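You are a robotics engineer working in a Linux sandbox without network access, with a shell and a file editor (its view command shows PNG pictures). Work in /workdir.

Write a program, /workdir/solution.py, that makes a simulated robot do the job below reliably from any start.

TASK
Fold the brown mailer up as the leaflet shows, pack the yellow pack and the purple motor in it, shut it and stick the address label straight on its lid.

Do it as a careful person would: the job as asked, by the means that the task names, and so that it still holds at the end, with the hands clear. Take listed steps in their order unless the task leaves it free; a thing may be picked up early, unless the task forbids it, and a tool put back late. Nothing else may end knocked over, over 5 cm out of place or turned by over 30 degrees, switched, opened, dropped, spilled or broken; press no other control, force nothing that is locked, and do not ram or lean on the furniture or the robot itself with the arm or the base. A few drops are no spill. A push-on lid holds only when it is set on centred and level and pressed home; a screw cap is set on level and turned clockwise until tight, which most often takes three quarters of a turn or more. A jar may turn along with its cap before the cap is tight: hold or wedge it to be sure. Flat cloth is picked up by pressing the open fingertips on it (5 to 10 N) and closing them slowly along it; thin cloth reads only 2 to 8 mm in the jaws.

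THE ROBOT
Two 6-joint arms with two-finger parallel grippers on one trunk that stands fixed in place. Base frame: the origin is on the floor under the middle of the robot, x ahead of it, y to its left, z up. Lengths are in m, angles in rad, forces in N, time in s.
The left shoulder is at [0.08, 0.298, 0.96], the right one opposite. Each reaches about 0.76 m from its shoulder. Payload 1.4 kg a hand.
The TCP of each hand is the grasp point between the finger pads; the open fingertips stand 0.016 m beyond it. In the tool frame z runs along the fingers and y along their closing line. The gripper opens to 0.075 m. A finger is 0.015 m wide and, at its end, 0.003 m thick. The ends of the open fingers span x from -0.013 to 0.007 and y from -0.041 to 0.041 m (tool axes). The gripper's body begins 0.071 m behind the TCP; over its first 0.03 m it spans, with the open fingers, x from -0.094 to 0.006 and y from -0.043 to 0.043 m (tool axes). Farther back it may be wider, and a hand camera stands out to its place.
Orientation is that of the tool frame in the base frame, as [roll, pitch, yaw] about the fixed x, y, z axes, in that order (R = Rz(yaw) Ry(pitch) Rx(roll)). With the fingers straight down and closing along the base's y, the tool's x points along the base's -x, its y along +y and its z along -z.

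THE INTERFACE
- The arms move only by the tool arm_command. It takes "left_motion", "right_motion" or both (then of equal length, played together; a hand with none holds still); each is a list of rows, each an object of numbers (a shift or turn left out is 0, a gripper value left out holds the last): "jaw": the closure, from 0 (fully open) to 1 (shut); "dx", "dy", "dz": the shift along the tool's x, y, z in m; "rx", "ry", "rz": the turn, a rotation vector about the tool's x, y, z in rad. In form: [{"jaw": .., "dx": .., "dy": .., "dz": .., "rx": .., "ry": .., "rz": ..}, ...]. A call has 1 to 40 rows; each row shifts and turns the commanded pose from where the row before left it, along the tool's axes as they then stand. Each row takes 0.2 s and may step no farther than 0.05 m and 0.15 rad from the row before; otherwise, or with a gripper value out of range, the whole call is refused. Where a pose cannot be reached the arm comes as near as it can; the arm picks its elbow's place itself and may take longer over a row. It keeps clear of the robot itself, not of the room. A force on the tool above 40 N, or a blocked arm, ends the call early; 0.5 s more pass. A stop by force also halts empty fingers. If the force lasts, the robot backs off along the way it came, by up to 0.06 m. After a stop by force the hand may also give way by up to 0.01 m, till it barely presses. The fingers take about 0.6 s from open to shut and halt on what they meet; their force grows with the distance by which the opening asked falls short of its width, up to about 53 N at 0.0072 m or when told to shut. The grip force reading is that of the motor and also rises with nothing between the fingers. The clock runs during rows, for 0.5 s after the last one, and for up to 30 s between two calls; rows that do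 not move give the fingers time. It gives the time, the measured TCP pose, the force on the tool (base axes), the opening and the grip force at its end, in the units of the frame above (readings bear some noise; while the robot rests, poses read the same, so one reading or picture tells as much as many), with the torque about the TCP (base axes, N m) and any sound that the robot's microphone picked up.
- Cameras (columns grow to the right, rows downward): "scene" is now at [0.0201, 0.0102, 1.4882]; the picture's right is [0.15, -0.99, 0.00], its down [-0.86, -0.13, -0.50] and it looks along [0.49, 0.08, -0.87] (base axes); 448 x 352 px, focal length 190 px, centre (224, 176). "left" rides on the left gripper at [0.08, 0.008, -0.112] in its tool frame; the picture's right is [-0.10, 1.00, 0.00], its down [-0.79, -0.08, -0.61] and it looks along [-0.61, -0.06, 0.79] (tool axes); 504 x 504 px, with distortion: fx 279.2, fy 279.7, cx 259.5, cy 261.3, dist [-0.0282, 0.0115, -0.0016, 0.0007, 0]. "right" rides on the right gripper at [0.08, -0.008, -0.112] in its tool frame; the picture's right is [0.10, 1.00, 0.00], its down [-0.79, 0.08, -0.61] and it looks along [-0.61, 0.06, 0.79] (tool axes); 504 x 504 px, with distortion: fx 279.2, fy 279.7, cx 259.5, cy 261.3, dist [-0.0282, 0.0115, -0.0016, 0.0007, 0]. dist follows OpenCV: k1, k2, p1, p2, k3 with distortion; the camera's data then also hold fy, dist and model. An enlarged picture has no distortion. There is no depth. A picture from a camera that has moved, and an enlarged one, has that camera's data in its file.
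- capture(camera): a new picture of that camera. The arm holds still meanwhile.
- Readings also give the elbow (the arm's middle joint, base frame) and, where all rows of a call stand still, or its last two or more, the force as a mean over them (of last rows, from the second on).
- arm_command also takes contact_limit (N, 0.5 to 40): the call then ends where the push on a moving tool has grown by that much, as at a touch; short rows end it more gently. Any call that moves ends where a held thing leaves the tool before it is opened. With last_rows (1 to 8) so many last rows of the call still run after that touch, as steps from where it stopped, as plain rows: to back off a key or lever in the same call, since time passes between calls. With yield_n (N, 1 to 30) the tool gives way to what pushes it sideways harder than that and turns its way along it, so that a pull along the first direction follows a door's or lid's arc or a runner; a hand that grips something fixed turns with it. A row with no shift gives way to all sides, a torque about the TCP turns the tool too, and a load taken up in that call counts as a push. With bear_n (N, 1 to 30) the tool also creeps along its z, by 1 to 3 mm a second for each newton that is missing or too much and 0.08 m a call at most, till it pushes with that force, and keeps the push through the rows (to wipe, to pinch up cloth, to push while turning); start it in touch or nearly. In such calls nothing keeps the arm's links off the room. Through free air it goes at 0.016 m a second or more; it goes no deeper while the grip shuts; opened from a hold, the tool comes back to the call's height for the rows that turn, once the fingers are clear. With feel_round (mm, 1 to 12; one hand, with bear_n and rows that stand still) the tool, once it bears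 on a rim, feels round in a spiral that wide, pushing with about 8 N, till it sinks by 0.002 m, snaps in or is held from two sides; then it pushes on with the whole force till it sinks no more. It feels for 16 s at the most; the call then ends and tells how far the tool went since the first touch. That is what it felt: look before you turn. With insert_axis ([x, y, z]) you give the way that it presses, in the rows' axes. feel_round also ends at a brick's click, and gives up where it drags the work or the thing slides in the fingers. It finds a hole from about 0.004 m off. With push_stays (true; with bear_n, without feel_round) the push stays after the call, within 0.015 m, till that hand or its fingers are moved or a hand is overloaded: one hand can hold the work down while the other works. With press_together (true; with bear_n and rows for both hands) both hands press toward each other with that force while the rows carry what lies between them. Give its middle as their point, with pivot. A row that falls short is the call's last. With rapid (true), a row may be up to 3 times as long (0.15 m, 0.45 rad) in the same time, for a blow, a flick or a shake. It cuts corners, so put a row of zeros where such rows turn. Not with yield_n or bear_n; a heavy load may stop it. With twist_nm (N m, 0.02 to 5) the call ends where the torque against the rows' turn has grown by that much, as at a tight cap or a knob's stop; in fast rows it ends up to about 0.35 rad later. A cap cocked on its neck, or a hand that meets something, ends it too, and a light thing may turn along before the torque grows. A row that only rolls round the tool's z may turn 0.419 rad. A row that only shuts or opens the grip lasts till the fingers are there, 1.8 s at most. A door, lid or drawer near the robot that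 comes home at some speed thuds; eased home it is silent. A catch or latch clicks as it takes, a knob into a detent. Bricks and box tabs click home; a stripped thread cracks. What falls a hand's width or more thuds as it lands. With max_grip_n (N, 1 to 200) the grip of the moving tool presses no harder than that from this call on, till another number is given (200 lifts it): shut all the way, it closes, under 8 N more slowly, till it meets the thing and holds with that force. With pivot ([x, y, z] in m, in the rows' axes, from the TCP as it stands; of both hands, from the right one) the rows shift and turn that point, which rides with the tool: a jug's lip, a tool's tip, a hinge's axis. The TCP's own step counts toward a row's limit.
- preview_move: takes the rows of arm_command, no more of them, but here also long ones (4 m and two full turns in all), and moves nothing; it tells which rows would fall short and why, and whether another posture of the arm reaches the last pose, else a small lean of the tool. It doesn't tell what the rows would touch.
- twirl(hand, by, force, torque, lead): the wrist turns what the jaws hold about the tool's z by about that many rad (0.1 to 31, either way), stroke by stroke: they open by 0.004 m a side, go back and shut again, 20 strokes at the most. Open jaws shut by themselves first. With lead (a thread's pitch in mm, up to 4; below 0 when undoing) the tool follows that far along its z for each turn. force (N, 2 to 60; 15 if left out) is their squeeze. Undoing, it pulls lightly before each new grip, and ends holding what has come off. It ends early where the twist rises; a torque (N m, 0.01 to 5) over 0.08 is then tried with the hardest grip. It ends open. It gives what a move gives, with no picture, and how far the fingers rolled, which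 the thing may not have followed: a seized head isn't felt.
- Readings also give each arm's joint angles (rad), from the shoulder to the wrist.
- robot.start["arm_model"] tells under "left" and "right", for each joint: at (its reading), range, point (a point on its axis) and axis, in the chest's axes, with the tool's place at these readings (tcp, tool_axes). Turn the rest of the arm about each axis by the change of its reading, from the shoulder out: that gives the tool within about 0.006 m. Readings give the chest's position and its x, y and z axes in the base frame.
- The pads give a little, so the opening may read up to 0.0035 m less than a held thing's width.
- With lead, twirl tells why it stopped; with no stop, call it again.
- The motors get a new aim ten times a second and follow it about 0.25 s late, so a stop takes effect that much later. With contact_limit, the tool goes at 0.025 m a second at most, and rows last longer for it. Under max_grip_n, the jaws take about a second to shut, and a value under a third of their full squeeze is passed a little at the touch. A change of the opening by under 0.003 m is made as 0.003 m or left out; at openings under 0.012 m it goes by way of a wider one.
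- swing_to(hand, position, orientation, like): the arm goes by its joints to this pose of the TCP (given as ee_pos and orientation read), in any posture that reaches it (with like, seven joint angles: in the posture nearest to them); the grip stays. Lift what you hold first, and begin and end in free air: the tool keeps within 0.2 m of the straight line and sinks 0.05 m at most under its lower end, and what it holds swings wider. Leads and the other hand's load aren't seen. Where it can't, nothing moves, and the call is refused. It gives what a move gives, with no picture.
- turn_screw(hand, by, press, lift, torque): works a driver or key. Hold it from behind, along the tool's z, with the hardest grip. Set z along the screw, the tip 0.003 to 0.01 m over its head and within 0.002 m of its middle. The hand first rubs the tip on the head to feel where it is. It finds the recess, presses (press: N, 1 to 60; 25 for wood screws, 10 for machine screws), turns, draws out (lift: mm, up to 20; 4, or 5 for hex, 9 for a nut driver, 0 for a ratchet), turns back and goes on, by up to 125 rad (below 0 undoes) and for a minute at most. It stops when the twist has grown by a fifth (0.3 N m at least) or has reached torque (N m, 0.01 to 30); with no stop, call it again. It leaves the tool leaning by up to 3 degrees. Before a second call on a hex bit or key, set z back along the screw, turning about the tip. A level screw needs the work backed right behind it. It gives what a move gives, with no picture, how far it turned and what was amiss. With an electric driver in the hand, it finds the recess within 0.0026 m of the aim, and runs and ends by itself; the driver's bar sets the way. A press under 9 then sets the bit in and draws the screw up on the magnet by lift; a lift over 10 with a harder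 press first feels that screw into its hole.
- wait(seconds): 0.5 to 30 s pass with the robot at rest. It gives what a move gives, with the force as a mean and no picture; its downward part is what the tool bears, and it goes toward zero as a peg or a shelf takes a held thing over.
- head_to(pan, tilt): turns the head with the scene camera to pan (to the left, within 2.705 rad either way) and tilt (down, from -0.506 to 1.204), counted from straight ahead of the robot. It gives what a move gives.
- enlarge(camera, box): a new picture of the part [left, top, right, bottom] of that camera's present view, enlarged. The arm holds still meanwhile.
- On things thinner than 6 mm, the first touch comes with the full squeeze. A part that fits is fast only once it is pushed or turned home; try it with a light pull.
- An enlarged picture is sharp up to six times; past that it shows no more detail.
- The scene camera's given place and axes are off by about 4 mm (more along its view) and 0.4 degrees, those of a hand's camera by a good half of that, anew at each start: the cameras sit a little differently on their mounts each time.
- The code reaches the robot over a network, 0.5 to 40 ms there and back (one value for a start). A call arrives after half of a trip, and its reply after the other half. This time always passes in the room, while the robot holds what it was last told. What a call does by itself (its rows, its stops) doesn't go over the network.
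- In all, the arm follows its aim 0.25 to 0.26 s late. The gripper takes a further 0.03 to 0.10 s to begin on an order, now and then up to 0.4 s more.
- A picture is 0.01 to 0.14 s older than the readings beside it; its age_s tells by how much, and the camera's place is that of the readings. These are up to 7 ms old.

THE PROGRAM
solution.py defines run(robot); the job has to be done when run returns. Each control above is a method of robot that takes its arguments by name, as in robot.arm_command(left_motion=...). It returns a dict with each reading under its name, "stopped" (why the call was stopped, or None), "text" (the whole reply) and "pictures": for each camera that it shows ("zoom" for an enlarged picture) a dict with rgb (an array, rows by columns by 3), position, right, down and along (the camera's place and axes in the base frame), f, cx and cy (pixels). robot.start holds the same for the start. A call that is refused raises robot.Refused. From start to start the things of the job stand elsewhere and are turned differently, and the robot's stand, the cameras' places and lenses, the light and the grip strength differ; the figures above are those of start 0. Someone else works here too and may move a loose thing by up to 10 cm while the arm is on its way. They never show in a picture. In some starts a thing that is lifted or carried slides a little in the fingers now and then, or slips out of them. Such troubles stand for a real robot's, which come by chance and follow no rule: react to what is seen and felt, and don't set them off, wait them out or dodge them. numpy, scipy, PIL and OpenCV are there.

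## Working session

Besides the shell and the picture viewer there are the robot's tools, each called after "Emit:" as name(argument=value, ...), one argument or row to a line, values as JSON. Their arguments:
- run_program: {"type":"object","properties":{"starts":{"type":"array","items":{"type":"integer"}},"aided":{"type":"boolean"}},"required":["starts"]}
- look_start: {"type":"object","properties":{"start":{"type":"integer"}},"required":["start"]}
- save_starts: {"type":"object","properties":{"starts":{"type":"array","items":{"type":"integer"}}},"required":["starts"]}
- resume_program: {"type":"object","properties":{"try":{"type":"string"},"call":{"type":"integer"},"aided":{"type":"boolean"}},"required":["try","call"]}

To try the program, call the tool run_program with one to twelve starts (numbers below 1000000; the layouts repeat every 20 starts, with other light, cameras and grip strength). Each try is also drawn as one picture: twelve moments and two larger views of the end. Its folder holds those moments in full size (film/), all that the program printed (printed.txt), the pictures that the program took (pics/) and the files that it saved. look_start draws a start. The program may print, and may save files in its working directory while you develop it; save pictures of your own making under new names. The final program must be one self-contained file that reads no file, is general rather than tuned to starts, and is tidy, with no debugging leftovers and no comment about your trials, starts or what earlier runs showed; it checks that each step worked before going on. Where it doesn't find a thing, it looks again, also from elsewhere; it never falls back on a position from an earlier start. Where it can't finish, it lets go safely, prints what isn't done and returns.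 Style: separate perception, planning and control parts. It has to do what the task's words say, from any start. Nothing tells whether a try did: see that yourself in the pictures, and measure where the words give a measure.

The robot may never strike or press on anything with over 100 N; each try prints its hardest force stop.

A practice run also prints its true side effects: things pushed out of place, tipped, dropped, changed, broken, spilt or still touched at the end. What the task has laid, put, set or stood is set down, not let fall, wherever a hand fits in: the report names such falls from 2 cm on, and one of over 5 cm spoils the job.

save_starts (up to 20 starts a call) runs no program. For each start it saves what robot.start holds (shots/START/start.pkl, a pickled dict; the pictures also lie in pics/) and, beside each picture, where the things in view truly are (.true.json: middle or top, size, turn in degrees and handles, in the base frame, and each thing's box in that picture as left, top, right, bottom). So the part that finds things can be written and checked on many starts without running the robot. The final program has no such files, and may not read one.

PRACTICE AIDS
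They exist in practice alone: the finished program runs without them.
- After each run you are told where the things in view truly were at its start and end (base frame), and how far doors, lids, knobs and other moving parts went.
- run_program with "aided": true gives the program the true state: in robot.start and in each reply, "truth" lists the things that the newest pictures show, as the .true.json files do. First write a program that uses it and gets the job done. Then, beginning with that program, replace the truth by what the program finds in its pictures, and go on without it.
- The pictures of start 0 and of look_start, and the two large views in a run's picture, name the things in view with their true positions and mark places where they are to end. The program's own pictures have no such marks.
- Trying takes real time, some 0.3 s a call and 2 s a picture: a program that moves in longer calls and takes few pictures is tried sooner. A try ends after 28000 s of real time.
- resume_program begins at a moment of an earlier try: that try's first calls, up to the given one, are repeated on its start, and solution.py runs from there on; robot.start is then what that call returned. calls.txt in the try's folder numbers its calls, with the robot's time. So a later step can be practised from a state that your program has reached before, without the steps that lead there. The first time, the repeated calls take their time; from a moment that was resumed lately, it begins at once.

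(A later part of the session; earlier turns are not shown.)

Emit:
run_program(
  starts=[50193,50216,51004,51028,51052,51074,51098,51115,51130,51159,51161,51183],
  aided=true,
)

```text
start 50193: the program ran to its end; ended at 1075 s after 507 calls; force stops 0; side effects: none; picture: runs/088_start50193/film.png
truly, at the start (base frame, m): brown mailer middle [0.415, 0.14, 0.75], turned -90.0 degrees; yellow pack middle [0.622, 0.441, 0.762], turned 162.0 degrees; brown mailer inside top [0.419, 0.14, 0.752], turned -90.0 degrees; purple motor middle [0.524, 0.321, 0.767], turned -21.0 degrees; address label middle [0.418, -0.175, 0.824], turned -90.0 degrees; brown mailer right front ear middle [0.332, 0.038, 0.75], turned to -0.0 degrees (shut 90.0, open 0.0); brown mailer right wall top middle [0.415, -0.012, 0.75], turned to -0.0 degrees (shut 90.0, open 0.0); brown mailer right inner wall middle [0.415, -0.047, 0.75], turned to -0.0 degrees (shut 90.0, open 0.0); brown mailer right outer wall middle [0.415, 0.024, 0.75], turned to 0.0 degrees (shut 90.0, open 0.0); brown mailer front wall middle [0.331, 0.14, 0.75], turned to 0.0 degrees (shut 90.0, open 0.0); brown mailer left front ear middle [0.332, 0.243, 0.75], turned to -0.0 degrees (shut 90.0, open 0.0); brown mailer left wall top middle [0.415, 0.292, 0.75], turned to -0.0 degrees (shut 90.0, open 0.0); brown mailer left outer wall middle [0.415, 0.256, 0.75], turned to -0.0 degrees (shut 90.0, open 0.0); brown mailer left inner wall middle [0.415, 0.327, 0.75], turned to -0.0 degrees (shut 90.0, open 0.0); label feeder middle [0.461, -0.175, 0.786], turned -90.0 degrees; brown mailer right back ear middle [0.498, 0.038, 0.75], turned to 0.0 degrees (shut 90.0, open 0.0)
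truly, at the end (base frame, m): purple motor middle [0.442, 0.033, 0.77], turned 9.0 degrees; address label middle [0.456, 0.0, 0.815], turned -84.0 degrees; model lighthouse middle [0.59, -0.61, 0.866], turned -90.0 degrees; teal platter middle [0.59, -0.61, 0.814], turned -90.0 degrees; label feeder middle [0.461, -0.175, 0.786], turned -90.0 degrees
truly, parts that move: brown mailer right front ear turns from 90 (shut) to 0 (open) degrees: -0 at the start, -14.2 to 168.3 on the way, 89.5 at the end; brown mailer right wall top turns from 90 (shut) to 0 (open) degrees: -0 at the start, -0 to 98.2 on the way, 89.7 at the end; brown mailer right inner wall turns from 90 (shut) to 0 (open) degrees: -0 at the start, -0 to 111 on the way, 89.6 at the end; brown mailer right outer wall turns from 90 (shut) to 0 (open) degrees: 0 at the start, 0 to 90.3 on the way, 89.6 at the end; brown mailer front wall turns from 90 (shut) to 0 (open) degrees: 0 at the start, 0 to 141.6 on the way, 89.2 at the end; brown mailer left front ear turns from 90 (shut) to 0 (open) degrees: -0 at the start, -14.2 to 165.6 on the way, 89.4 at the end; brown mailer left wall top turns from 90 (shut) to 0 (open) degrees: -0 at the start, -0.1 to 98.8 on the way, 90.3 at the end; brown mailer left outer wall turns from 90 (shut) to 0 (open) degrees: -0 at the start, -0 to 90.4 on the way, 89.6 at the end
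DONE ('smooth_label', ())

start 50216: the program ran to its end; ended at 1050 s after 488 calls; force stops 0; side effects: none; picture: runs/088_start50216/film.png
truly, at the start (base frame, m): brown mailer middle [0.463, 0.169, 0.75], turned -91.0 degrees; yellow pack middle [0.624, 0.355, 0.762], turned -179.0 degrees; brown mailer inside top [0.467, 0.169, 0.752], turned -91.0 degrees; purple motor middle [0.509, 0.501, 0.767], turned -86.0 degrees; address label middle [0.463, -0.146, 0.824], turned -91.0 degrees; brown mailer right front ear middle [0.379, 0.068, 0.75], turned to -0.0 degrees (shut 90.0, open 0.0); brown mailer left front ear middle [0.381, 0.273, 0.75], turned to -0.0 degrees (shut 90.0, open 0.0); brown mailer left wall top middle [0.464, 0.321, 0.75], turned to -0.0 degrees (shut 90.0, open 0.0); brown mailer left inner wall middle [0.465, 0.356, 0.75], turned to -0.0 degrees (shut 90.0, open 0.0); brown mailer right inner wall middle [0.461, -0.017, 0.75], turned to -0.0 degrees (shut 90.0, open 0.0); brown mailer right wall top middle [0.462, 0.018, 0.75], turned to -0.0 degrees (shut 90.0, open 0.0); brown mailer left outer wall middle [0.464, 0.285, 0.75], turned to -0.0 degrees (shut 90.0, open 0.0); brown mailer right outer wall middle [0.462, 0.053, 0.75], turned to 0.0 degrees (shut 90.0, open 0.0); brown mailer front wall middle [0.379, 0.17, 0.75], turned to 0.0 degrees (shut 90.0, open 0.0); label feeder middle [0.506, -0.146, 0.786], turned -91.0 degrees; brown mailer left back ear middle [0.546, 0.271, 0.75], turned to 0.0 degrees (shut 90.0, open 0.0)
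truly, at the end (base frame, m): purple motor middle [0.464, 0.054, 0.77], turned -175.0 degrees; address label middle [0.465, 0.018, 0.815], turned -84.0 degrees; model lighthouse middle [0.64, -0.61, 0.866], turned -90.0 degrees; teal platter middle [0.64, -0.61, 0.814], turned -90.0 degrees
truly, parts that move: brown mailer right front ear turns from 90 (shut) to 0 (open) degrees: -0 at the start, -18 to 161.9 on the way, 89.4 at the end; brown mailer left front ear turns from 90 (shut) to 0 (open) degrees: -0 at the start, -18 to 172 on the way, 89.5 at the end; brown mailer left wall top turns from 90 (shut) to 0 (open) degrees: -0 at the start, -0.8 to 98 on the way, 92.4 at the end; brown mailer left inner wall turns from 90 (shut) to 0 (open) degrees: -0 at the start, -0 to 109.1 on the way, 86.9 at the end; brown mailer right inner wall turns from 90 (shut) to 0 (open) degrees: -0 at the start, -0 to 111.5 on the way, 88.9 at the end; brown mailer right wall top turns from 90 (shut) to 0 (open) degrees: -0 at the start, -0 to 98.2 on the way, 90.5 at the end; brown mailer left outer wall turns from 90 (shut) to 0 (open) degrees: -0 at the start, -0 to 90.4 on the way, 89.6 at the end; brown mailer right outer wall turns from 90 (shut) to 0 (open) degrees: 0 at the start, -1.2 to 90.4 on the way, 89.6 at the end
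DONE ('smooth_label', ())

start 51004: the program ran to its end; ended at 984 s after 534 calls; force stops 0; side effects: none; picture: runs/088_start51004/film.png
truly, at the start (base frame, m): brown mailer middle [0.358, 0.193, 0.75], turned -90.0 degrees; yellow pack middle [0.531, 0.51, 0.762], turned 68.0 degrees; brown mailer inside top [0.362, 0.193, 0.752], turned -90.0 degrees; purple motor middle [0.263, 0.405, 0.767], turned 130.0 degrees; address label middle [0.358, -0.122, 0.824], turned -90.0 degrees; brown mailer right inner wall middle [0.356, 0.006, 0.75], turned to -0.0 degrees (shut 90.0, open 0.0); brown mailer right front ear middle [0.275, 0.091, 0.75], turned to -0.0 degrees (shut 90.0, open 0.0); brown mailer right wall top middle [0.357, 0.041, 0.75], turned to -0.0 degrees (shut 90.0, open 0.0); brown mailer right outer wall middle [0.357, 0.077, 0.75], turned to 0.0 degrees (shut 90.0, open 0.0); label feeder middle [0.401, -0.122, 0.786], turned -90.0 degrees; brown mailer left front ear middle [0.276, 0.296, 0.75], turned to -0.0 degrees (shut 90.0, open 0.0); brown mailer right back ear middle [0.44, 0.09, 0.75], turned to 0.0 degrees (shut 90.0, open 0.0); brown mailer left wall top middle [0.359, 0.345, 0.75], turned to -0.0 degrees (shut 90.0, open 0.0); brown mailer left outer wall middle [0.359, 0.309, 0.75], turned to -0.0 degrees (shut 90.0, open 0.0); brown mailer front wall middle [0.274, 0.194, 0.75], turned to 0.0 degrees (shut 90.0, open 0.0); brown mailer left inner wall middle [0.359, 0.38, 0.75], turned to -0.0 degrees (shut 90.0, open 0.0)
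truly, at the end (base frame, m): brown mailer middle [0.419, 0.148, 0.75], turned -90.0 degrees; yellow pack middle [0.427, 0.113, 0.765], turned 5.0 degrees; brown mailer inside top [0.423, 0.148, 0.752], turned -90.0 degrees; purple motor middle [0.286, 0.556, 0.767], turned 156.0 degrees; address label middle [0.358, -0.122, 0.824], turned -90.0 degrees; model lighthouse middle [0.54, -0.61, 0.866], turned -90.0 degrees; teal platter middle [0.54, -0.61, 0.814], turned -90.0 degrees; brown mailer left lid wing middle [0.472, 0.244, 0.865], turned to 0.1 degrees (shut 90.0, open 0.0); brown mailer left wall top middle [0.42, 0.229, 0.815], turned to 91.4 degrees (shut 90.0, open 0.0); brown mailer left outer wall middle [0.42, 0.232, 0.783], turned to 89.6 degrees (shut 90.0, open 0.0); brown mailer left inner wall middle [0.42, 0.225, 0.784], turned to 87.9 degrees (shut 90.0, open 0.0); label feeder middle [0.401, -0.122, 0.786], turned -90.0 degrees
truly, parts that move: brown mailer right inner wall turns from 90 (shut) to 0 (open) degrees: -0 at the start, -0 to 110.8 on the way, 89.4 at the end; brown mailer right front ear turns from 90 (shut) to 0 (open) degrees: -0 at the start, -11.3 to 164 on the way, 89.4 at the end; brown mailer right wall top turns from 90 (shut) to 0 (open) degrees: -0 at the start, -0 to 98 on the way, 89.9 at the end; brown mailer right outer wall turns from 90 (shut) to 0 (open) degrees: 0 at the start, 0 to 90.4 on the way, 89.6 at the end; brown mailer left front ear turns from 90 (shut) to 0 (open) degrees: -0 at the start, -11.3 to 168 on the way, 89.4 at the end; brown mailer right back ear turns from 90 (shut) to 0 (open) degrees: 0 at the start, -41.6 to 149.5 on the way, 89.4 at the end; brown mailer left wall top turns from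 90 (shut) to 0 (open) degrees: -0 at the start, -0 to 98.1 on the way, 91.4 at the end; brown mailer left outer wall turns from 90 (shut) to 0 (open) degrees: -0 at the start, -0 to 90.4 on the way, 89.6 at the end
STOP ('pack', ('motor',))

start 51028: the program ran to its end; ended at 964 s after 473 calls; force stops 0; side effects: none; picture: runs/088_start51028/film.png
truly, at the start (base frame, m): brown mailer middle [0.413, 0.027, 0.75], turned -89.0 degrees; yellow pack middle [0.518, 0.386, 0.762], turned -144.0 degrees; brown mailer inside top [0.417, 0.027, 0.752], turned -89.0 degrees; purple motor middle [0.363, 0.379, 0.767], turned 159.0 degrees; address label middle [0.419, -0.288, 0.824], turned -89.0 degrees; brown mailer left front ear middle [0.329, 0.129, 0.75], turned to -0.0 degrees (shut 90.0, open 0.0); brown mailer left wall top middle [0.411, 0.179, 0.75], turned to -0.0 degrees (shut 90.0, open 0.0); brown mailer left inner wall middle [0.411, 0.214, 0.75], turned to -0.0 degrees (shut 90.0, open 0.0); brown mailer left outer wall middle [0.412, 0.143, 0.75], turned to -0.0 degrees (shut 90.0, open 0.0); label feeder middle [0.462, -0.287, 0.786], turned -89.0 degrees; brown mailer front wall middle [0.329, 0.026, 0.75], turned to 0.0 degrees (shut 90.0, open 0.0); brown mailer left back ear middle [0.494, 0.131, 0.75], turned to 0.0 degrees (shut 90.0, open 0.0); brown mailer right front ear middle [0.332, -0.076, 0.75], turned to -0.0 degrees (shut 90.0, open 0.0); parcel board middle [0.488, 0.028, 0.744], turned -89.0 degrees; brown mailer back wall middle [0.497, 0.028, 0.75], turned to -0.0 degrees (shut 90.0, open 0.0); brown mailer right inner wall middle [0.415, -0.159, 0.75], turned to -0.0 degrees (shut 90.0, open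 0.0)
truly, at the end (base frame, m): brown mailer middle [0.443, 0.023, 0.75], turned -81.0 degrees; purple motor middle [0.442, 0.048, 0.77], turned -171.0 degrees; address label middle [0.45, 0.016, 0.815], turned -80.0 degrees; label feeder middle [0.463, -0.287, 0.786], turned -89.0 degrees; model lighthouse middle [0.59, -0.71, 0.866], turned -90.0 degrees; teal platter middle [0.59, -0.71, 0.814], turned -90.0 degrees
truly, parts that move: brown mailer left front ear turns from 90 (shut) to 0 (open) degrees: -0 at the start, -11.5 to 168.5 on the way, 89.4 at the end; brown mailer left wall top turns from 90 (shut) to 0 (open) degrees: -0 at the start, -0.3 to 98.1 on the way, 90.5 at the end; brown mailer left inner wall turns from 90 (shut) to 0 (open) degrees: -0 at the start, -0 to 113 on the way, 88.9 at the end; brown mailer left outer wall turns from 90 (shut) to 0 (open) degrees: -0 at the start, -0 to 90.4 on the way, 89.6 at the end; brown mailer front wall turns from 90 (shut) to 0 (open) degrees: 0 at the start, 0 to 140.5 on the way, 89.2 at the end; brown mailer left back ear turns from 90 (shut) to 0 (open) degrees: 0 at the start, -49.5 to 165 on the way, 89.5 at the end; brown mailer right front ear turns from 90 (shut) to 0 (open) degrees: -0 at the start, -11.5 to 165.3 on the way, 89.5 at the end; brown mailer back wall turns from 90 (shut) to 0 (open) degrees: -0 at the start, -0 to 153.7 on the way, 91.2 at the end
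DONE ('smooth_label', ())

start 51052: the program ran to its end; ended at 976 s after 473 calls; force stops 0; side effects: none; picture: runs/088_start51052/film.png
truly, at the start (base frame, m): brown mailer middle [0.357, 0.03, 0.75], turned -91.0 degrees; yellow pack middle [0.504, 0.251, 0.762], turned -137.0 degrees; brown mailer inside top [0.361, 0.03, 0.752], turned -91.0 degrees; purple motor middle [0.288, 0.35, 0.767], turned 112.0 degrees; address label middle [0.355, -0.285, 0.824], turned -91.0 degrees; brown mailer right front ear middle [0.273, -0.072, 0.75], turned to -0.0 degrees (shut 90.0, open 0.0); brown mailer left inner wall middle [0.36, 0.216, 0.75], turned to -0.0 degrees (shut 90.0, open 0.0); brown mailer left wall top middle [0.359, 0.181, 0.75], turned to -0.0 degrees (shut 90.0, open 0.0); brown mailer front wall middle [0.273, 0.031, 0.75], turned to 0.0 degrees (shut 90.0, open 0.0); brown mailer left outer wall middle [0.359, 0.146, 0.75], turned to -0.0 degrees (shut 90.0, open 0.0); brown mailer right outer wall middle [0.355, -0.086, 0.75], turned to 0.0 degrees (shut 90.0, open 0.0); brown mailer left front ear middle [0.276, 0.133, 0.75], turned to -0.0 degrees (shut 90.0, open 0.0); brown mailer right wall top middle [0.355, -0.122, 0.75], turned to -0.0 degrees (shut 90.0, open 0.0); brown mailer right inner wall middle [0.354, -0.157, 0.75], turned to -0.0 degrees (shut 90.0, open 0.0); brown mailer left back ear middle [0.441, 0.131, 0.75], turned to 0.0 degrees (shut 90.0, open 0.0); brown mailer right back ear middle [0.438, -0.074, 0.75], turned to 0.0 degrees (shut 90.0, open 0.0)
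truly, at the end (base frame, m): brown mailer middle [0.435, 0.012, 0.75], turned -82.0 degrees; purple motor middle [0.433, 0.037, 0.77], turned -172.0 degrees; address label middle [0.44, -0.001, 0.815], turned -83.0 degrees; label feeder middle [0.399, -0.286, 0.786], turned -91.0 degrees; model lighthouse middle [0.54, -0.71, 0.866], turned -90.0 degrees; teal platter middle [0.54, -0.71, 0.814], turned -90.0 degrees
truly, parts that move: brown mailer right front ear turns from 90 (shut) to 0 (open) degrees: -0 at the start, -13 to 161.3 on the way, 89.4 at the end; brown mailer left inner wall turns from 90 (shut) to 0 (open) degrees: -0 at the start, -0 to 111.1 on the way, 87.3 at the end; brown mailer left wall top turns from 90 (shut) to 0 (open) degrees: -0 at the start, -0.1 to 97.9 on the way, 92.1 at the end; brown mailer front wall turns from 90 (shut) to 0 (open) degrees: 0 at the start, -0.1 to 141.2 on the way, 89.2 at the end; brown mailer left outer wall turns from 90 (shut) to 0 (open) degrees: -0 at the start, -0 to 90.4 on the way, 89.6 at the end; brown mailer right outer wall turns from 90 (shut) to 0 (open) degrees: 0 at the start, 0 to 90.3 on the way, 89.6 at the end; brown mailer left front ear turns from 90 (shut) to 0 (open) degrees: -0 at the start, -13 to 171.9 on the way, 89.5 at the end; brown mailer right wall top turns from 90 (shut) to 0 (open) degrees: -0 at the start, -0 to 98.2 on the way, 90.4 at the end
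DONE ('smooth_label', ())

start 51074: the program ran to its end; ended at 1044 s after 511 calls; force stops 0; side effects: motor mailer flap is still touched; picture: runs/088_start51074/film.png
truly, at the start (base frame, m): brown mailer middle [0.462, -0.016, 0.75], turned -90.0 degrees; yellow pack middle [0.548, 0.306, 0.762], turned 172.0 degrees; brown mailer inside top [0.466, -0.016, 0.752], turned -90.0 degrees; purple motor middle [0.434, 0.329, 0.767], turned 100.0 degrees; address label middle [0.468, -0.331, 0.824], turned -90.0 degrees; brown mailer right front ear middle [0.381, -0.119, 0.75], turned to -0.0 degrees (shut 90.0, open 0.0); brown mailer front wall middle [0.379, -0.016, 0.75], turned to 0.0 degrees (shut 90.0, open 0.0); brown mailer right outer wall middle [0.463, -0.132, 0.75], turned to 0.0 degrees (shut 90.0, open 0.0); brown mailer right wall top middle [0.464, -0.167, 0.75], turned to -0.0 degrees (shut 90.0, open 0.0); brown mailer left front ear middle [0.379, 0.086, 0.75], turned to -0.0 degrees (shut 90.0, open 0.0); brown mailer right inner wall middle [0.464, -0.202, 0.75], turned to -0.0 degrees (shut 90.0, open 0.0); brown mailer right back ear middle [0.546, -0.118, 0.75], turned to 0.0 degrees (shut 90.0, open 0.0); brown mailer left outer wall middle [0.462, 0.1, 0.75], turned to -0.0 degrees (shut 90.0, open 0.0); parcel board middle [0.537, -0.015, 0.744], turned -90.0 degrees; brown mailer back wall middle [0.547, -0.015, 0.75], turned to -0.0 degrees (shut 90.0, open 0.0); label feeder middle [0.511, -0.33, 0.786], turned -90.0 degrees
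truly, at the end (base frame, m): brown mailer middle [0.269, 0.13, 0.72], turned -90.0 degrees; yellow pack middle [0.242, 0.094, 0.72], turned -180.0 degrees; brown mailer inside top [0.271, 0.13, 0.724], turned -90.0 degrees; purple motor middle [0.246, 0.156, 0.729], turned -180.0 degrees; address label middle [0.468, -0.331, 0.824], turned -90.0 degrees; label feeder middle [0.511, -0.33, 0.786], turned -90.0 degrees; brown mailer left lid wing middle [0.223, 0.202, 0.821], turned to 91.1 degrees (shut 90.0, open 0.0); brown mailer left wall top middle [0.232, 0.21, 0.774], turned to 90.2 degrees (shut 90.0, open 0.0); brown mailer left outer wall middle [0.25, 0.214, 0.747], turned to 89.6 degrees (shut 90.0, open 0.0); brown mailer lid middle [0.239, 0.13, 0.838], turned to 11.3 degrees (shut 90.0, open 0.0); brown mailer tuck flap middle [0.183, 0.13, 0.854], turned to 87.7 degrees (shut 90.0, open 0.0)
truly, parts that move: brown mailer right front ear turns from 90 (shut) to 0 (open) degrees: -0 at the start, -17 to 169 on the way, 89.4 at the end; brown mailer front wall turns from 90 (shut) to 0 (open) degrees: 0 at the start, 0 to 142.5 on the way, 89.7 at the end; brown mailer right outer wall turns from 90 (shut) to 0 (open) degrees: 0 at the start, 0 to 90.3 on the way, 89.6 at the end; brown mailer right wall top turns from 90 (shut) to 0 (open) degrees: -0 at the start, -0 to 98 on the way, 90.3 at the end; brown mailer left front ear turns from 90 (shut) to 0 (open) degrees: -0 at the start, -17 to 168.7 on the way, 89.4 at the end; brown mailer right inner wall turns from 90 (shut) to 0 (open) degrees: -0 at the start, -0 to 109.3 on the way, 89.1 at the end; brown mailer right back ear turns from 90 (shut) to 0 (open) degrees: 0 at the start, -61.4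 to 155 on the way, 89.5 at the end; brown mailer left outer wall turns from 90 (shut) to 0 (open) degrees: -0 at the start, -0 to 90.4 on the way, 89.6 at the end
GAVE UP the mailer is not in sight ('shut_lid', ())

start 51098: the program ran to its end; ended at 1000 s after 493 calls; force stops 0; side effects: none; picture: runs/088_start51098/film.png
truly, at the start (base frame, m): brown mailer middle [0.456, -0.061, 0.75], turned -90.0 degrees; yellow pack middle [0.659, 0.127, 0.762], turned 132.0 degrees; brown mailer inside top [0.46, -0.061, 0.752], turned -90.0 degrees; purple motor middle [0.438, 0.283, 0.767], turned -167.0 degrees; address label middle [0.461, -0.376, 0.824], turned -90.0 degrees; brown mailer left front ear middle [0.373, 0.041, 0.75], turned to -0.0 degrees (shut 90.0, open 0.0); brown mailer left wall top middle [0.456, 0.091, 0.75], turned to -0.0 degrees (shut 90.0, open 0.0); brown mailer left inner wall middle [0.455, 0.126, 0.75], turned to -0.0 degrees (shut 90.0, open 0.0); brown mailer left outer wall middle [0.456, 0.055, 0.75], turned to -0.0 degrees (shut 90.0, open 0.0); brown mailer front wall middle [0.373, -0.061, 0.75], turned to 0.0 degrees (shut 90.0, open 0.0); brown mailer right front ear middle [0.375, -0.164, 0.75], turned to -0.0 degrees (shut 90.0, open 0.0); brown mailer left back ear middle [0.538, 0.042, 0.75], turned to 0.0 degrees (shut 90.0, open 0.0); brown mailer right outer wall middle [0.457, -0.177, 0.75], turned to 0.0 degrees (shut 90.0, open 0.0); brown mailer right wall top middle [0.457, -0.213, 0.75], turned to -0.0 degrees (shut 90.0, open 0.0); brown mailer right inner wall middle [0.458, -0.248, 0.75], turned to -0.0 degrees (shut 90.0, open 0.0); parcel board middle [0.531, -0.06, 0.744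], turned -90.0 degrees
truly, at the end (base frame, m): brown mailer middle [0.433, 0.013, 0.75], turned -82.0 degrees; purple motor middle [0.434, 0.037, 0.77], turned -169.0 degrees; address label middle [0.436, 0.001, 0.815], turned -82.0 degrees; label feeder middle [0.504, -0.376, 0.786], turned -90.0 degrees
truly, parts that move: brown mailer left front ear turns from 90 (shut) to 0 (open) degrees: -0 at the start, -13.9 to 167.5 on the way, 89.4 at the end; brown mailer left wall top turns from 90 (shut) to 0 (open) degrees: -0 at the start, -0 to 97.9 on the way, 90.3 at the end; brown mailer left inner wall turns from 90 (shut) to 0 (open) degrees: -0 at the start, -0.2 to 110.6 on the way, 89.1 at the end; brown mailer left outer wall turns from 90 (shut) to 0 (open) degrees: -0 at the start, -0 to 90.4 on the way, 89.6 at the end; brown mailer front wall turns from 90 (shut) to 0 (open) degrees: 0 at the start, 0 to 141.6 on the way, 89.2 at the end; brown mailer right front ear turns from 90 (shut) to 0 (open) degrees: -0 at the start, -13.9 to 167.4 on the way, 89.4 at the end; brown mailer left back ear turns from 90 (shut) to 0 (open) degrees: 0 at the start, -29.1 to 156.6 on the way, 89.5 at the end; brown mailer right outer wall turns from 90 (shut) to 0 (open) degrees: 0 at the start, 0 to 90.4 on the way, 89.6 at the end
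DONE ('smooth_label', ())

start 51115: the program ran to its end; ended at 1043 s after 504 calls; force stops 0; side effects: none; picture: runs/088_start51115/film.png
truly, at the start (base frame, m): brown mailer middle [0.359, 0.187, 0.75], turned -104.0 degrees; yellow pack middle [0.533, 0.365, 0.762], turned -111.0 degrees; brown mailer inside top [0.363, 0.186, 0.752], turned -104.0 degrees; purple motor middle [0.467, 0.465, 0.767], turned 154.0 degrees; address label middle [0.365, -0.217, 0.824], turned -90.0 degrees; brown mailer left front ear middle [0.304, 0.307, 0.75], turned to -0.0 degrees (shut 90.0, open 0.0); brown mailer right wall top middle [0.323, 0.04, 0.75], turned to -0.0 degrees (shut 90.0, open 0.0); brown mailer right inner wall middle [0.314, 0.006, 0.75], turned to -0.0 degrees (shut 90.0, open 0.0); brown mailer right front ear middle [0.254, 0.107, 0.75], turned to -0.0 degrees (shut 90.0, open 0.0); brown mailer right outer wall middle [0.331, 0.075, 0.75], turned to 0.0 degrees (shut 90.0, open 0.0); brown mailer front wall middle [0.278, 0.207, 0.75], turned to 0.0 degrees (shut 90.0, open 0.0); brown mailer left outer wall middle [0.387, 0.3, 0.75], turned to -0.0 degrees (shut 90.0, open 0.0); brown mailer left wall top middle [0.396, 0.335, 0.75], turned to -0.0 degrees (shut 90.0, open 0.0); brown mailer right back ear middle [0.415, 0.068, 0.75], turned to 0.0 degrees (shut 90.0, open 0.0); brown mailer left inner wall middle [0.404, 0.368, 0.75], turned to -0.0 degrees (shut 90.0, open 0.0); parcel board middle [0.439, 0.097, 0.744], turned -90.0 degrees
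truly, at the end (base frame, m): purple motor middle [0.434, 0.004, 0.77], turned 168.0 degrees; address label middle [0.43, -0.029, 0.815], turned -101.0 degrees; model lighthouse middle [0.54, -0.66, 0.866], turned -90.0 degrees; label feeder middle [0.408, -0.217, 0.786], turned -91.0 degrees; teal platter middle [0.54, -0.66, 0.814], turned -90.0 degrees; brown mailer right wall top middle [0.41, -0.1, 0.816], turned to 89.9 degrees (shut 90.0, open 0.0); brown mailer right outer wall middle [0.409, -0.103, 0.783], turned to 89.6 degrees (shut 90.0, open 0.0); brown mailer right inner wall middle [0.411, -0.096, 0.784], turned to 89.5 degrees (shut 90.0, open 0.0)
truly, parts that move: brown mailer left front ear turns from 90 (shut) to 0 (open) degrees: -0 at the start, -13.4 to 170.5 on the way, 89.5 at the end; brown mailer right wall top turns from 90 (shut) to 0 (open) degrees: -0 at the start, -0 to 98.2 on the way, 89.9 at the end; brown mailer right inner wall turns from 90 (shut) to 0 (open) degrees: -0 at the start, -0 to 110.3 on the way, 89.5 at the end; brown mailer right front ear turns from 90 (shut) to 0 (open) degrees: -0 at the start, -13.4 to 167.4 on the way, 89.4 at the end; brown mailer right outer wall turns from 90 (shut) to 0 (open) degrees: 0 at the start, 0 to 90.4 on the way, 89.6 at the end; brown mailer front wall turns from 90 (shut) to 0 (open) degrees: 0 at the start, -0.1 to 141.4 on the way, 89.2 at the end; brown mailer left outer wall turns from 90 (shut) to 0 (open) degrees: -0 at the start, -0 to 90.4 on the way, 89.6 at the end; brown mailer left wall top turns from 90 (shut) to 0 (open) degrees: -0 at the start, -0.1 to 98.2 on the way, 92.1 at the end
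DONE ('smooth_label', ())

start 51130: the program ran to its end; ended at 1089 s after 526 calls; force stops 0; side effects: none; picture: runs/088_start51130/film.png
truly, at the start (base frame, m): brown mailer middle [0.478, 0.103, 0.75], turned -151.0 degrees; yellow pack middle [0.351, 0.312, 0.762], turned 62.0 degrees; brown mailer inside top [0.48, 0.1, 0.752], turned -151.0 degrees; purple motor middle [0.451, 0.385, 0.767], turned 142.0 degrees; address label middle [0.412, -0.273, 0.824], turned -90.0 degrees; brown mailer right inner wall middle [0.314, 0.014, 0.75], turned to -0.0 degrees (shut 90.0, open 0.0); brown mailer right wall top middle [0.345, 0.03, 0.75], turned to -0.0 degrees (shut 90.0, open 0.0); brown mailer right front ear middle [0.349, 0.127, 0.75], turned to -0.0 degrees (shut 90.0, open 0.0); brown mailer right outer wall middle [0.377, 0.048, 0.75], turned to 0.0 degrees (shut 90.0, open 0.0); brown mailer right back ear middle [0.428, -0.018, 0.75], turned to 0.0 degrees (shut 90.0, open 0.0); brown mailer front wall middle [0.438, 0.177, 0.75], turned to 0.0 degrees (shut 90.0, open 0.0); brown mailer right lid wing middle [0.474, -0.088, 0.75], turned to 0.0 degrees (shut 90.0, open 0.0); brown mailer left front ear middle [0.529, 0.225, 0.75], turned to -0.0 degrees (shut 90.0, open 0.0); parcel board middle [0.483, 0.042, 0.744], turned -90.0 degrees; label feeder middle [0.455, -0.273, 0.786], turned -90.0 degrees; brown mailer back wall middle [0.519, 0.03, 0.75], turned to -0.0 degrees (shut 90.0, open 0.0)
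truly, at the end (base frame, m): brown mailer middle [0.366, -0.103, 0.75], turned -89.0 degrees; purple motor middle [0.365, -0.075, 0.77], turned -179.0 degrees; address label middle [0.374, -0.114, 0.815], turned -89.0 degrees; label feeder middle [0.455, -0.273, 0.786], turned -90.0 degrees; brown mailer right wall top middle [0.367, -0.183, 0.816], turned to 90.0 degrees (shut 90.0, open 0.0); brown mailer right outer wall middle [0.367, -0.186, 0.783], turned to 89.6 degrees (shut 90.0, open 0.0); brown mailer right inner wall middle [0.367, -0.179, 0.784], turned to 89.4 degrees (shut 90.0, open 0.0); brown mailer right lid wing middle [0.368, -0.17, 0.79], turned to 102.2 degrees (shut 90.0, open 0.0); brown mailer right back ear middle [0.395, -0.183, 0.781], turned to 89.5 degrees (shut 90.0, open 0.0); model lighthouse middle [0.59, -0.71, 0.866], turned -90.0 degrees; brown mailer lid middle [0.366, -0.103, 0.813], turned to 91.5 degrees (shut 90.0, open 0.0); brown mailer front wall middle [0.314, -0.103, 0.783], turned to 89.2 degrees (shut 90.0, open 0.0); brown mailer tuck flap middle [0.317, -0.103, 0.782], turned to 88.1 degrees (shut 90.0, open 0.0); teal platter middle [0.59, -0.71, 0.814], turned -90.0 degrees; brown mailer back wall middle [0.417, -0.102, 0.783], turned to 91.2 degrees (shut 90.0, open 0.0)
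truly, parts that move: brown mailer right inner wall turns from 90 (shut) to 0 (open) degrees: -0 at the start, -0 to 112.1 on the way, 89.4 at the end; brown mailer right wall top turns from 90 (shut) to 0 (open) degrees: -0 at the start, -0 to 98.1 on the way, 90 at the end; brown mailer right front ear turns from 90 (shut) to 0 (open) degrees: -0 at the start, -14.9 to 159.5 on the way, 89.4 at the end; brown mailer right outer wall turns from 90 (shut) to 0 (open) degrees: 0 at the start, 0 to 90.4 on the way, 89.6 at the end; brown mailer right back ear turns from 90 (shut) to 0 (open) degrees: 0 at the start, -33 to 157.9 on the way, 89.5 at the end; brown mailer front wall turns from 90 (shut) to 0 (open) degrees: 0 at the start, 0 to 142.1 on the way, 89.2 at the end; brown mailer right lid wing turns from 90 (shut) to 0 (open) degrees: 0 at the start, -0.5 to 172 on the way, 102.2 at the end; brown mailer left front ear turns from 90 (shut) to 0 (open) degrees: -0 at the start, -14.9 to 171.4 on the way, 89.4 at the end
DONE ('smooth_label', ())

start 51159: the program ran to its end; ended at 1170 s after 548 calls; force stops 0; side effects: none; picture: runs/088_start51159/film.png
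truly, at the start (base frame, m): brown mailer middle [0.402, -0.1, 0.75], turned -69.0 degrees; yellow pack middle [0.479, 0.215, 0.762], turned 52.0 degrees; brown mailer inside top [0.406, -0.098, 0.752], turned -69.0 degrees; purple motor middle [0.346, 0.281, 0.767], turned 150.0 degrees; address label middle [0.414, -0.394, 0.824], turned -89.0 degrees; brown mailer left inner wall middle [0.334, 0.074, 0.75], turned to -0.0 degrees (shut 90.0, open 0.0); brown mailer left wall top middle [0.347, 0.042, 0.75], turned to -0.0 degrees (shut 90.0, open 0.0); brown mailer left outer wall middle [0.36, 0.008, 0.75], turned to -0.0 degrees (shut 90.0, open 0.0); brown mailer left front ear middle [0.288, -0.034, 0.75], turned to -0.0 degrees (shut 90.0, open 0.0); brown mailer left back ear middle [0.442, 0.026, 0.75], turned to 0.0 degrees (shut 90.0, open 0.0); brown mailer front wall middle [0.324, -0.13, 0.75], turned to 0.0 degrees (shut 90.0, open 0.0); brown mailer right front ear middle [0.362, -0.225, 0.75], turned to -0.0 degrees (shut 90.0, open 0.0); brown mailer left lid wing middle [0.522, 0.05, 0.75], turned to 0.0 degrees (shut 90.0, open 0.0); brown mailer right outer wall middle [0.444, -0.208, 0.75], turned to 0.0 degrees (shut 90.0, open 0.0); brown mailer right wall top middle [0.457, -0.241, 0.75], turned to -0.0 degrees (shut 90.0, open 0.0); brown mailer back wall middle [0.48, -0.069, 0.75], turned to -0.0 degrees (shut 90.0, open 0.0)
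truly, at the end (base frame, m): brown mailer middle [0.488, 0.009, 0.75], turned -92.0 degrees; purple motor middle [0.487, 0.034, 0.77], turned 179.0 degrees; address label middle [0.414, -0.394, 0.824], turned -89.0 degrees; label feeder middle [0.457, -0.393, 0.786], turned -89.0 degrees
truly, parts that move: brown mailer left inner wall turns from 90 (shut) to 0 (open) degrees: -0 at the start, -0 to 110.6 on the way, 88.6 at the end; brown mailer left wall top turns from 90 (shut) to 0 (open) degrees: -0 at the start, -0 to 98.1 on the way, 90.8 at the end; brown mailer left outer wall turns from 90 (shut) to 0 (open) degrees: -0 at the start, -0 to 90.4 on the way, 89.6 at the end; brown mailer left front ear turns from 90 (shut) to 0 (open) degrees: -0 at the start, -11.4 to 159 on the way, 89.5 at the end; brown mailer left back ear turns from 90 (shut) to 0 (open) degrees: 0 at the start, -51.9 to 161.8 on the way, 89.4 at the end; brown mailer front wall turns from 90 (shut) to 0 (open) degrees: 0 at the start, 0 to 140.4 on the way, 90.7 at the end; brown mailer right front ear turns from 90 (shut) to 0 (open) degrees: -0 at the start, -11.4 to 167.6 on the way, 89.5 at the end; brown mailer left lid wing turns from 90 (shut) to 0 (open) degrees: 0 at the start, 0 to 164.8 on the way, 97.9 at the end
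STOP ('shut_lid', ())

start 51161: the program ran to its end; ended at 1079 s after 511 calls; force stops 0; side effects: none; picture: runs/088_start51161/film.png
truly, at the start (base frame, m): brown mailer middle [0.465, -0.06, 0.75], turned -90.0 degrees; yellow pack middle [0.567, 0.15, 0.762], turned 59.0 degrees; brown mailer inside top [0.469, -0.06, 0.752], turned -90.0 degrees; purple motor middle [0.603, 0.313, 0.767], turned 2.0 degrees; address label middle [0.468, -0.375, 0.824], turned -90.0 degrees; brown mailer right front ear middle [0.382, -0.163, 0.75], turned to -0.0 degrees (shut 90.0, open 0.0); brown mailer front wall middle [0.381, -0.06, 0.75], turned to 0.0 degrees (shut 90.0, open 0.0); brown mailer right outer wall middle [0.465, -0.176, 0.75], turned to 0.0 degrees (shut 90.0, open 0.0); brown mailer right wall top middle [0.465, -0.212, 0.75], turned to -0.0 degrees (shut 90.0, open 0.0); brown mailer left front ear middle [0.382, 0.043, 0.75], turned to -0.0 degrees (shut 90.0, open 0.0); brown mailer right inner wall middle [0.465, -0.247, 0.75], turned to -0.0 degrees (shut 90.0, open 0.0); brown mailer right back ear middle [0.548, -0.163, 0.75], turned to 0.0 degrees (shut 90.0, open 0.0); brown mailer left outer wall middle [0.465, 0.056, 0.75], turned to -0.0 degrees (shut 90.0, open 0.0); parcel board middle [0.54, -0.06, 0.744], turned -90.0 degrees; brown mailer back wall middle [0.549, -0.06, 0.75], turned to -0.0 degrees (shut 90.0, open 0.0); brown mailer left wall top middle [0.465, 0.092, 0.75], turned to -0.0 degrees (shut 90.0, open 0.0)
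truly, at the end (base frame, m): purple motor middle [0.462, 0.049, 0.77], turned 8.0 degrees; address label middle [0.473, 0.012, 0.815], turned -86.0 degrees; label feeder middle [0.511, -0.375, 0.786], turned -90.0 degrees
truly, parts that move: brown mailer right front ear turns from 90 (shut) to 0 (open) degrees: -0 at the start, -13.5 to 167.8 on the way, 89.4 at the end; brown mailer front wall turns from 90 (shut) to 0 (open) degrees: 0 at the start, 0 to 141.4 on the way, 89.2 at the end; brown mailer right outer wall turns from 90 (shut) to 0 (open) degrees: 0 at the start, 0 to 90.4 on the way, 89.6 at the end; brown mailer right wall top turns from 90 (shut) to 0 (open) degrees: -0 at the start, -0 to 98.2 on the way, 89.5 at the end; brown mailer left front ear turns from 90 (shut) to 0 (open) degrees: -0 at the start, -13.5 to 166.6 on the way, 89.5 at the end; brown mailer right inner wall turns from 90 (shut) to 0 (open) degrees: -0 at the start, -0 to 111.2 on the way, 89.8 at the end; brown mailer right back ear turns from 90 (shut) to 0 (open) degrees: 0 at the start, -55.1 to 154 on the way, 89.5 at the end; brown mailer left outer wall turns from 90 (shut) to 0 (open) degrees: -0 at the start, -0 to 90.4 on the way, 89.6 at the end
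DONE ('smooth_label', ())

start 51183: the program ran to its end; ended at 1158 s after 611 calls; force stops 0; side effects: none; picture: runs/088_start51183/film.png
truly, at the start (base frame, m): brown mailer middle [0.415, -0.01, 0.75], turned -90.0 degrees; yellow pack middle [0.58, 0.354, 0.762], turned -41.0 degrees; brown mailer inside top [0.419, -0.01, 0.752], turned -90.0 degrees; purple motor middle [0.569, 0.188, 0.767], turned 68.0 degrees; address label middle [0.418, -0.325, 0.824], turned -90.0 degrees; brown mailer right front ear middle [0.332, -0.112, 0.75], turned to -0.0 degrees (shut 90.0, open 0.0); brown mailer right outer wall middle [0.415, -0.126, 0.75], turned to 0.0 degrees (shut 90.0, open 0.0); brown mailer front wall middle [0.331, -0.01, 0.75], turned to 0.0 degrees (shut 90.0, open 0.0); brown mailer right wall top middle [0.415, -0.162, 0.75], turned to -0.0 degrees (shut 90.0, open 0.0); brown mailer right inner wall middle [0.415, -0.197, 0.75], turned to -0.0 degrees (shut 90.0, open 0.0); brown mailer left front ear middle [0.332, 0.093, 0.75], turned to -0.0 degrees (shut 90.0, open 0.0); brown mailer left wall top middle [0.415, 0.142, 0.75], turned to -0.0 degrees (shut 90.0, open 0.0); brown mailer left outer wall middle [0.415, 0.106, 0.75], turned to -0.0 degrees (shut 90.0, open 0.0); brown mailer left inner wall middle [0.415, 0.177, 0.75], turned to -0.0 degrees (shut 90.0, open 0.0); brown mailer right back ear middle [0.498, -0.112, 0.75], turned to 0.0 degrees (shut 90.0, open 0.0); parcel board middle [0.49, -0.01, 0.744], turned -90.0 degrees
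truly, at the end (base frame, m): brown mailer middle [0.356, 0.147, 0.75], turned -90.0 degrees; brown mailer inside top [0.36, 0.147, 0.752], turned -90.0 degrees; purple motor middle [0.359, 0.174, 0.77], turned -177.0 degrees; address label middle [0.364, 0.132, 0.815], turned -90.0 degrees; label feeder middle [0.461, -0.325, 0.786], turned -90.0 degrees; brown mailer left wall top middle [0.356, 0.227, 0.815], turned to 90.8 degrees (shut 90.0, open 0.0); brown mailer left outer wall middle [0.356, 0.23, 0.783], turned to 89.6 degrees (shut 90.0, open 0.0); brown mailer left inner wall middle [0.356, 0.223, 0.784], turned to 88.6 degrees (shut 90.0, open 0.0); brown mailer left lid wing middle [0.357, 0.214, 0.79], turned to 100.4 degrees (shut 90.0, open 0.0); model lighthouse middle [0.59, -0.76, 0.866], turned -90.0 degrees; brown mailer lid middle [0.356, 0.147, 0.813], turned to 91.5 degrees (shut 90.0, open 0.0)
truly, parts that move: brown mailer right front ear turns from 90 (shut) to 0 (open) degrees: -0 at the start, -14.8 to 163.2 on the way, 89.4 at the end; brown mailer right outer wall turns from 90 (shut) to 0 (open) degrees: 0 at the start, 0 to 90.4 on the way, 89.6 at the end; brown mailer front wall turns from 90 (shut) to 0 (open) degrees: 0 at the start, 0 to 142.1 on the way, 89.2 at the end; brown mailer right wall top turns from 90 (shut) to 0 (open) degrees: -0 at the start, -0 to 98.1 on the way, 90.2 at the end; brown mailer right inner wall turns from 90 (shut) to 0 (open) degrees: -0 at the start, -0 to 109.4 on the way, 89.2 at the end; brown mailer left front ear turns from 90 (shut) to 0 (open) degrees: -0 at the start, -14.8 to 166.8 on the way, 89.4 at the end; brown mailer left wall top turns from 90 (shut) to 0 (open) degrees: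 -0 at the start, -0.1 to 98 on the way, 90.8 at the end; brown mailer left outer wall turns from 90 (shut) to 0 (open) degrees: -0 at the start, -0 to 90.4 on the way, 89.6 at the end
DONE ('smooth_label', ())
```

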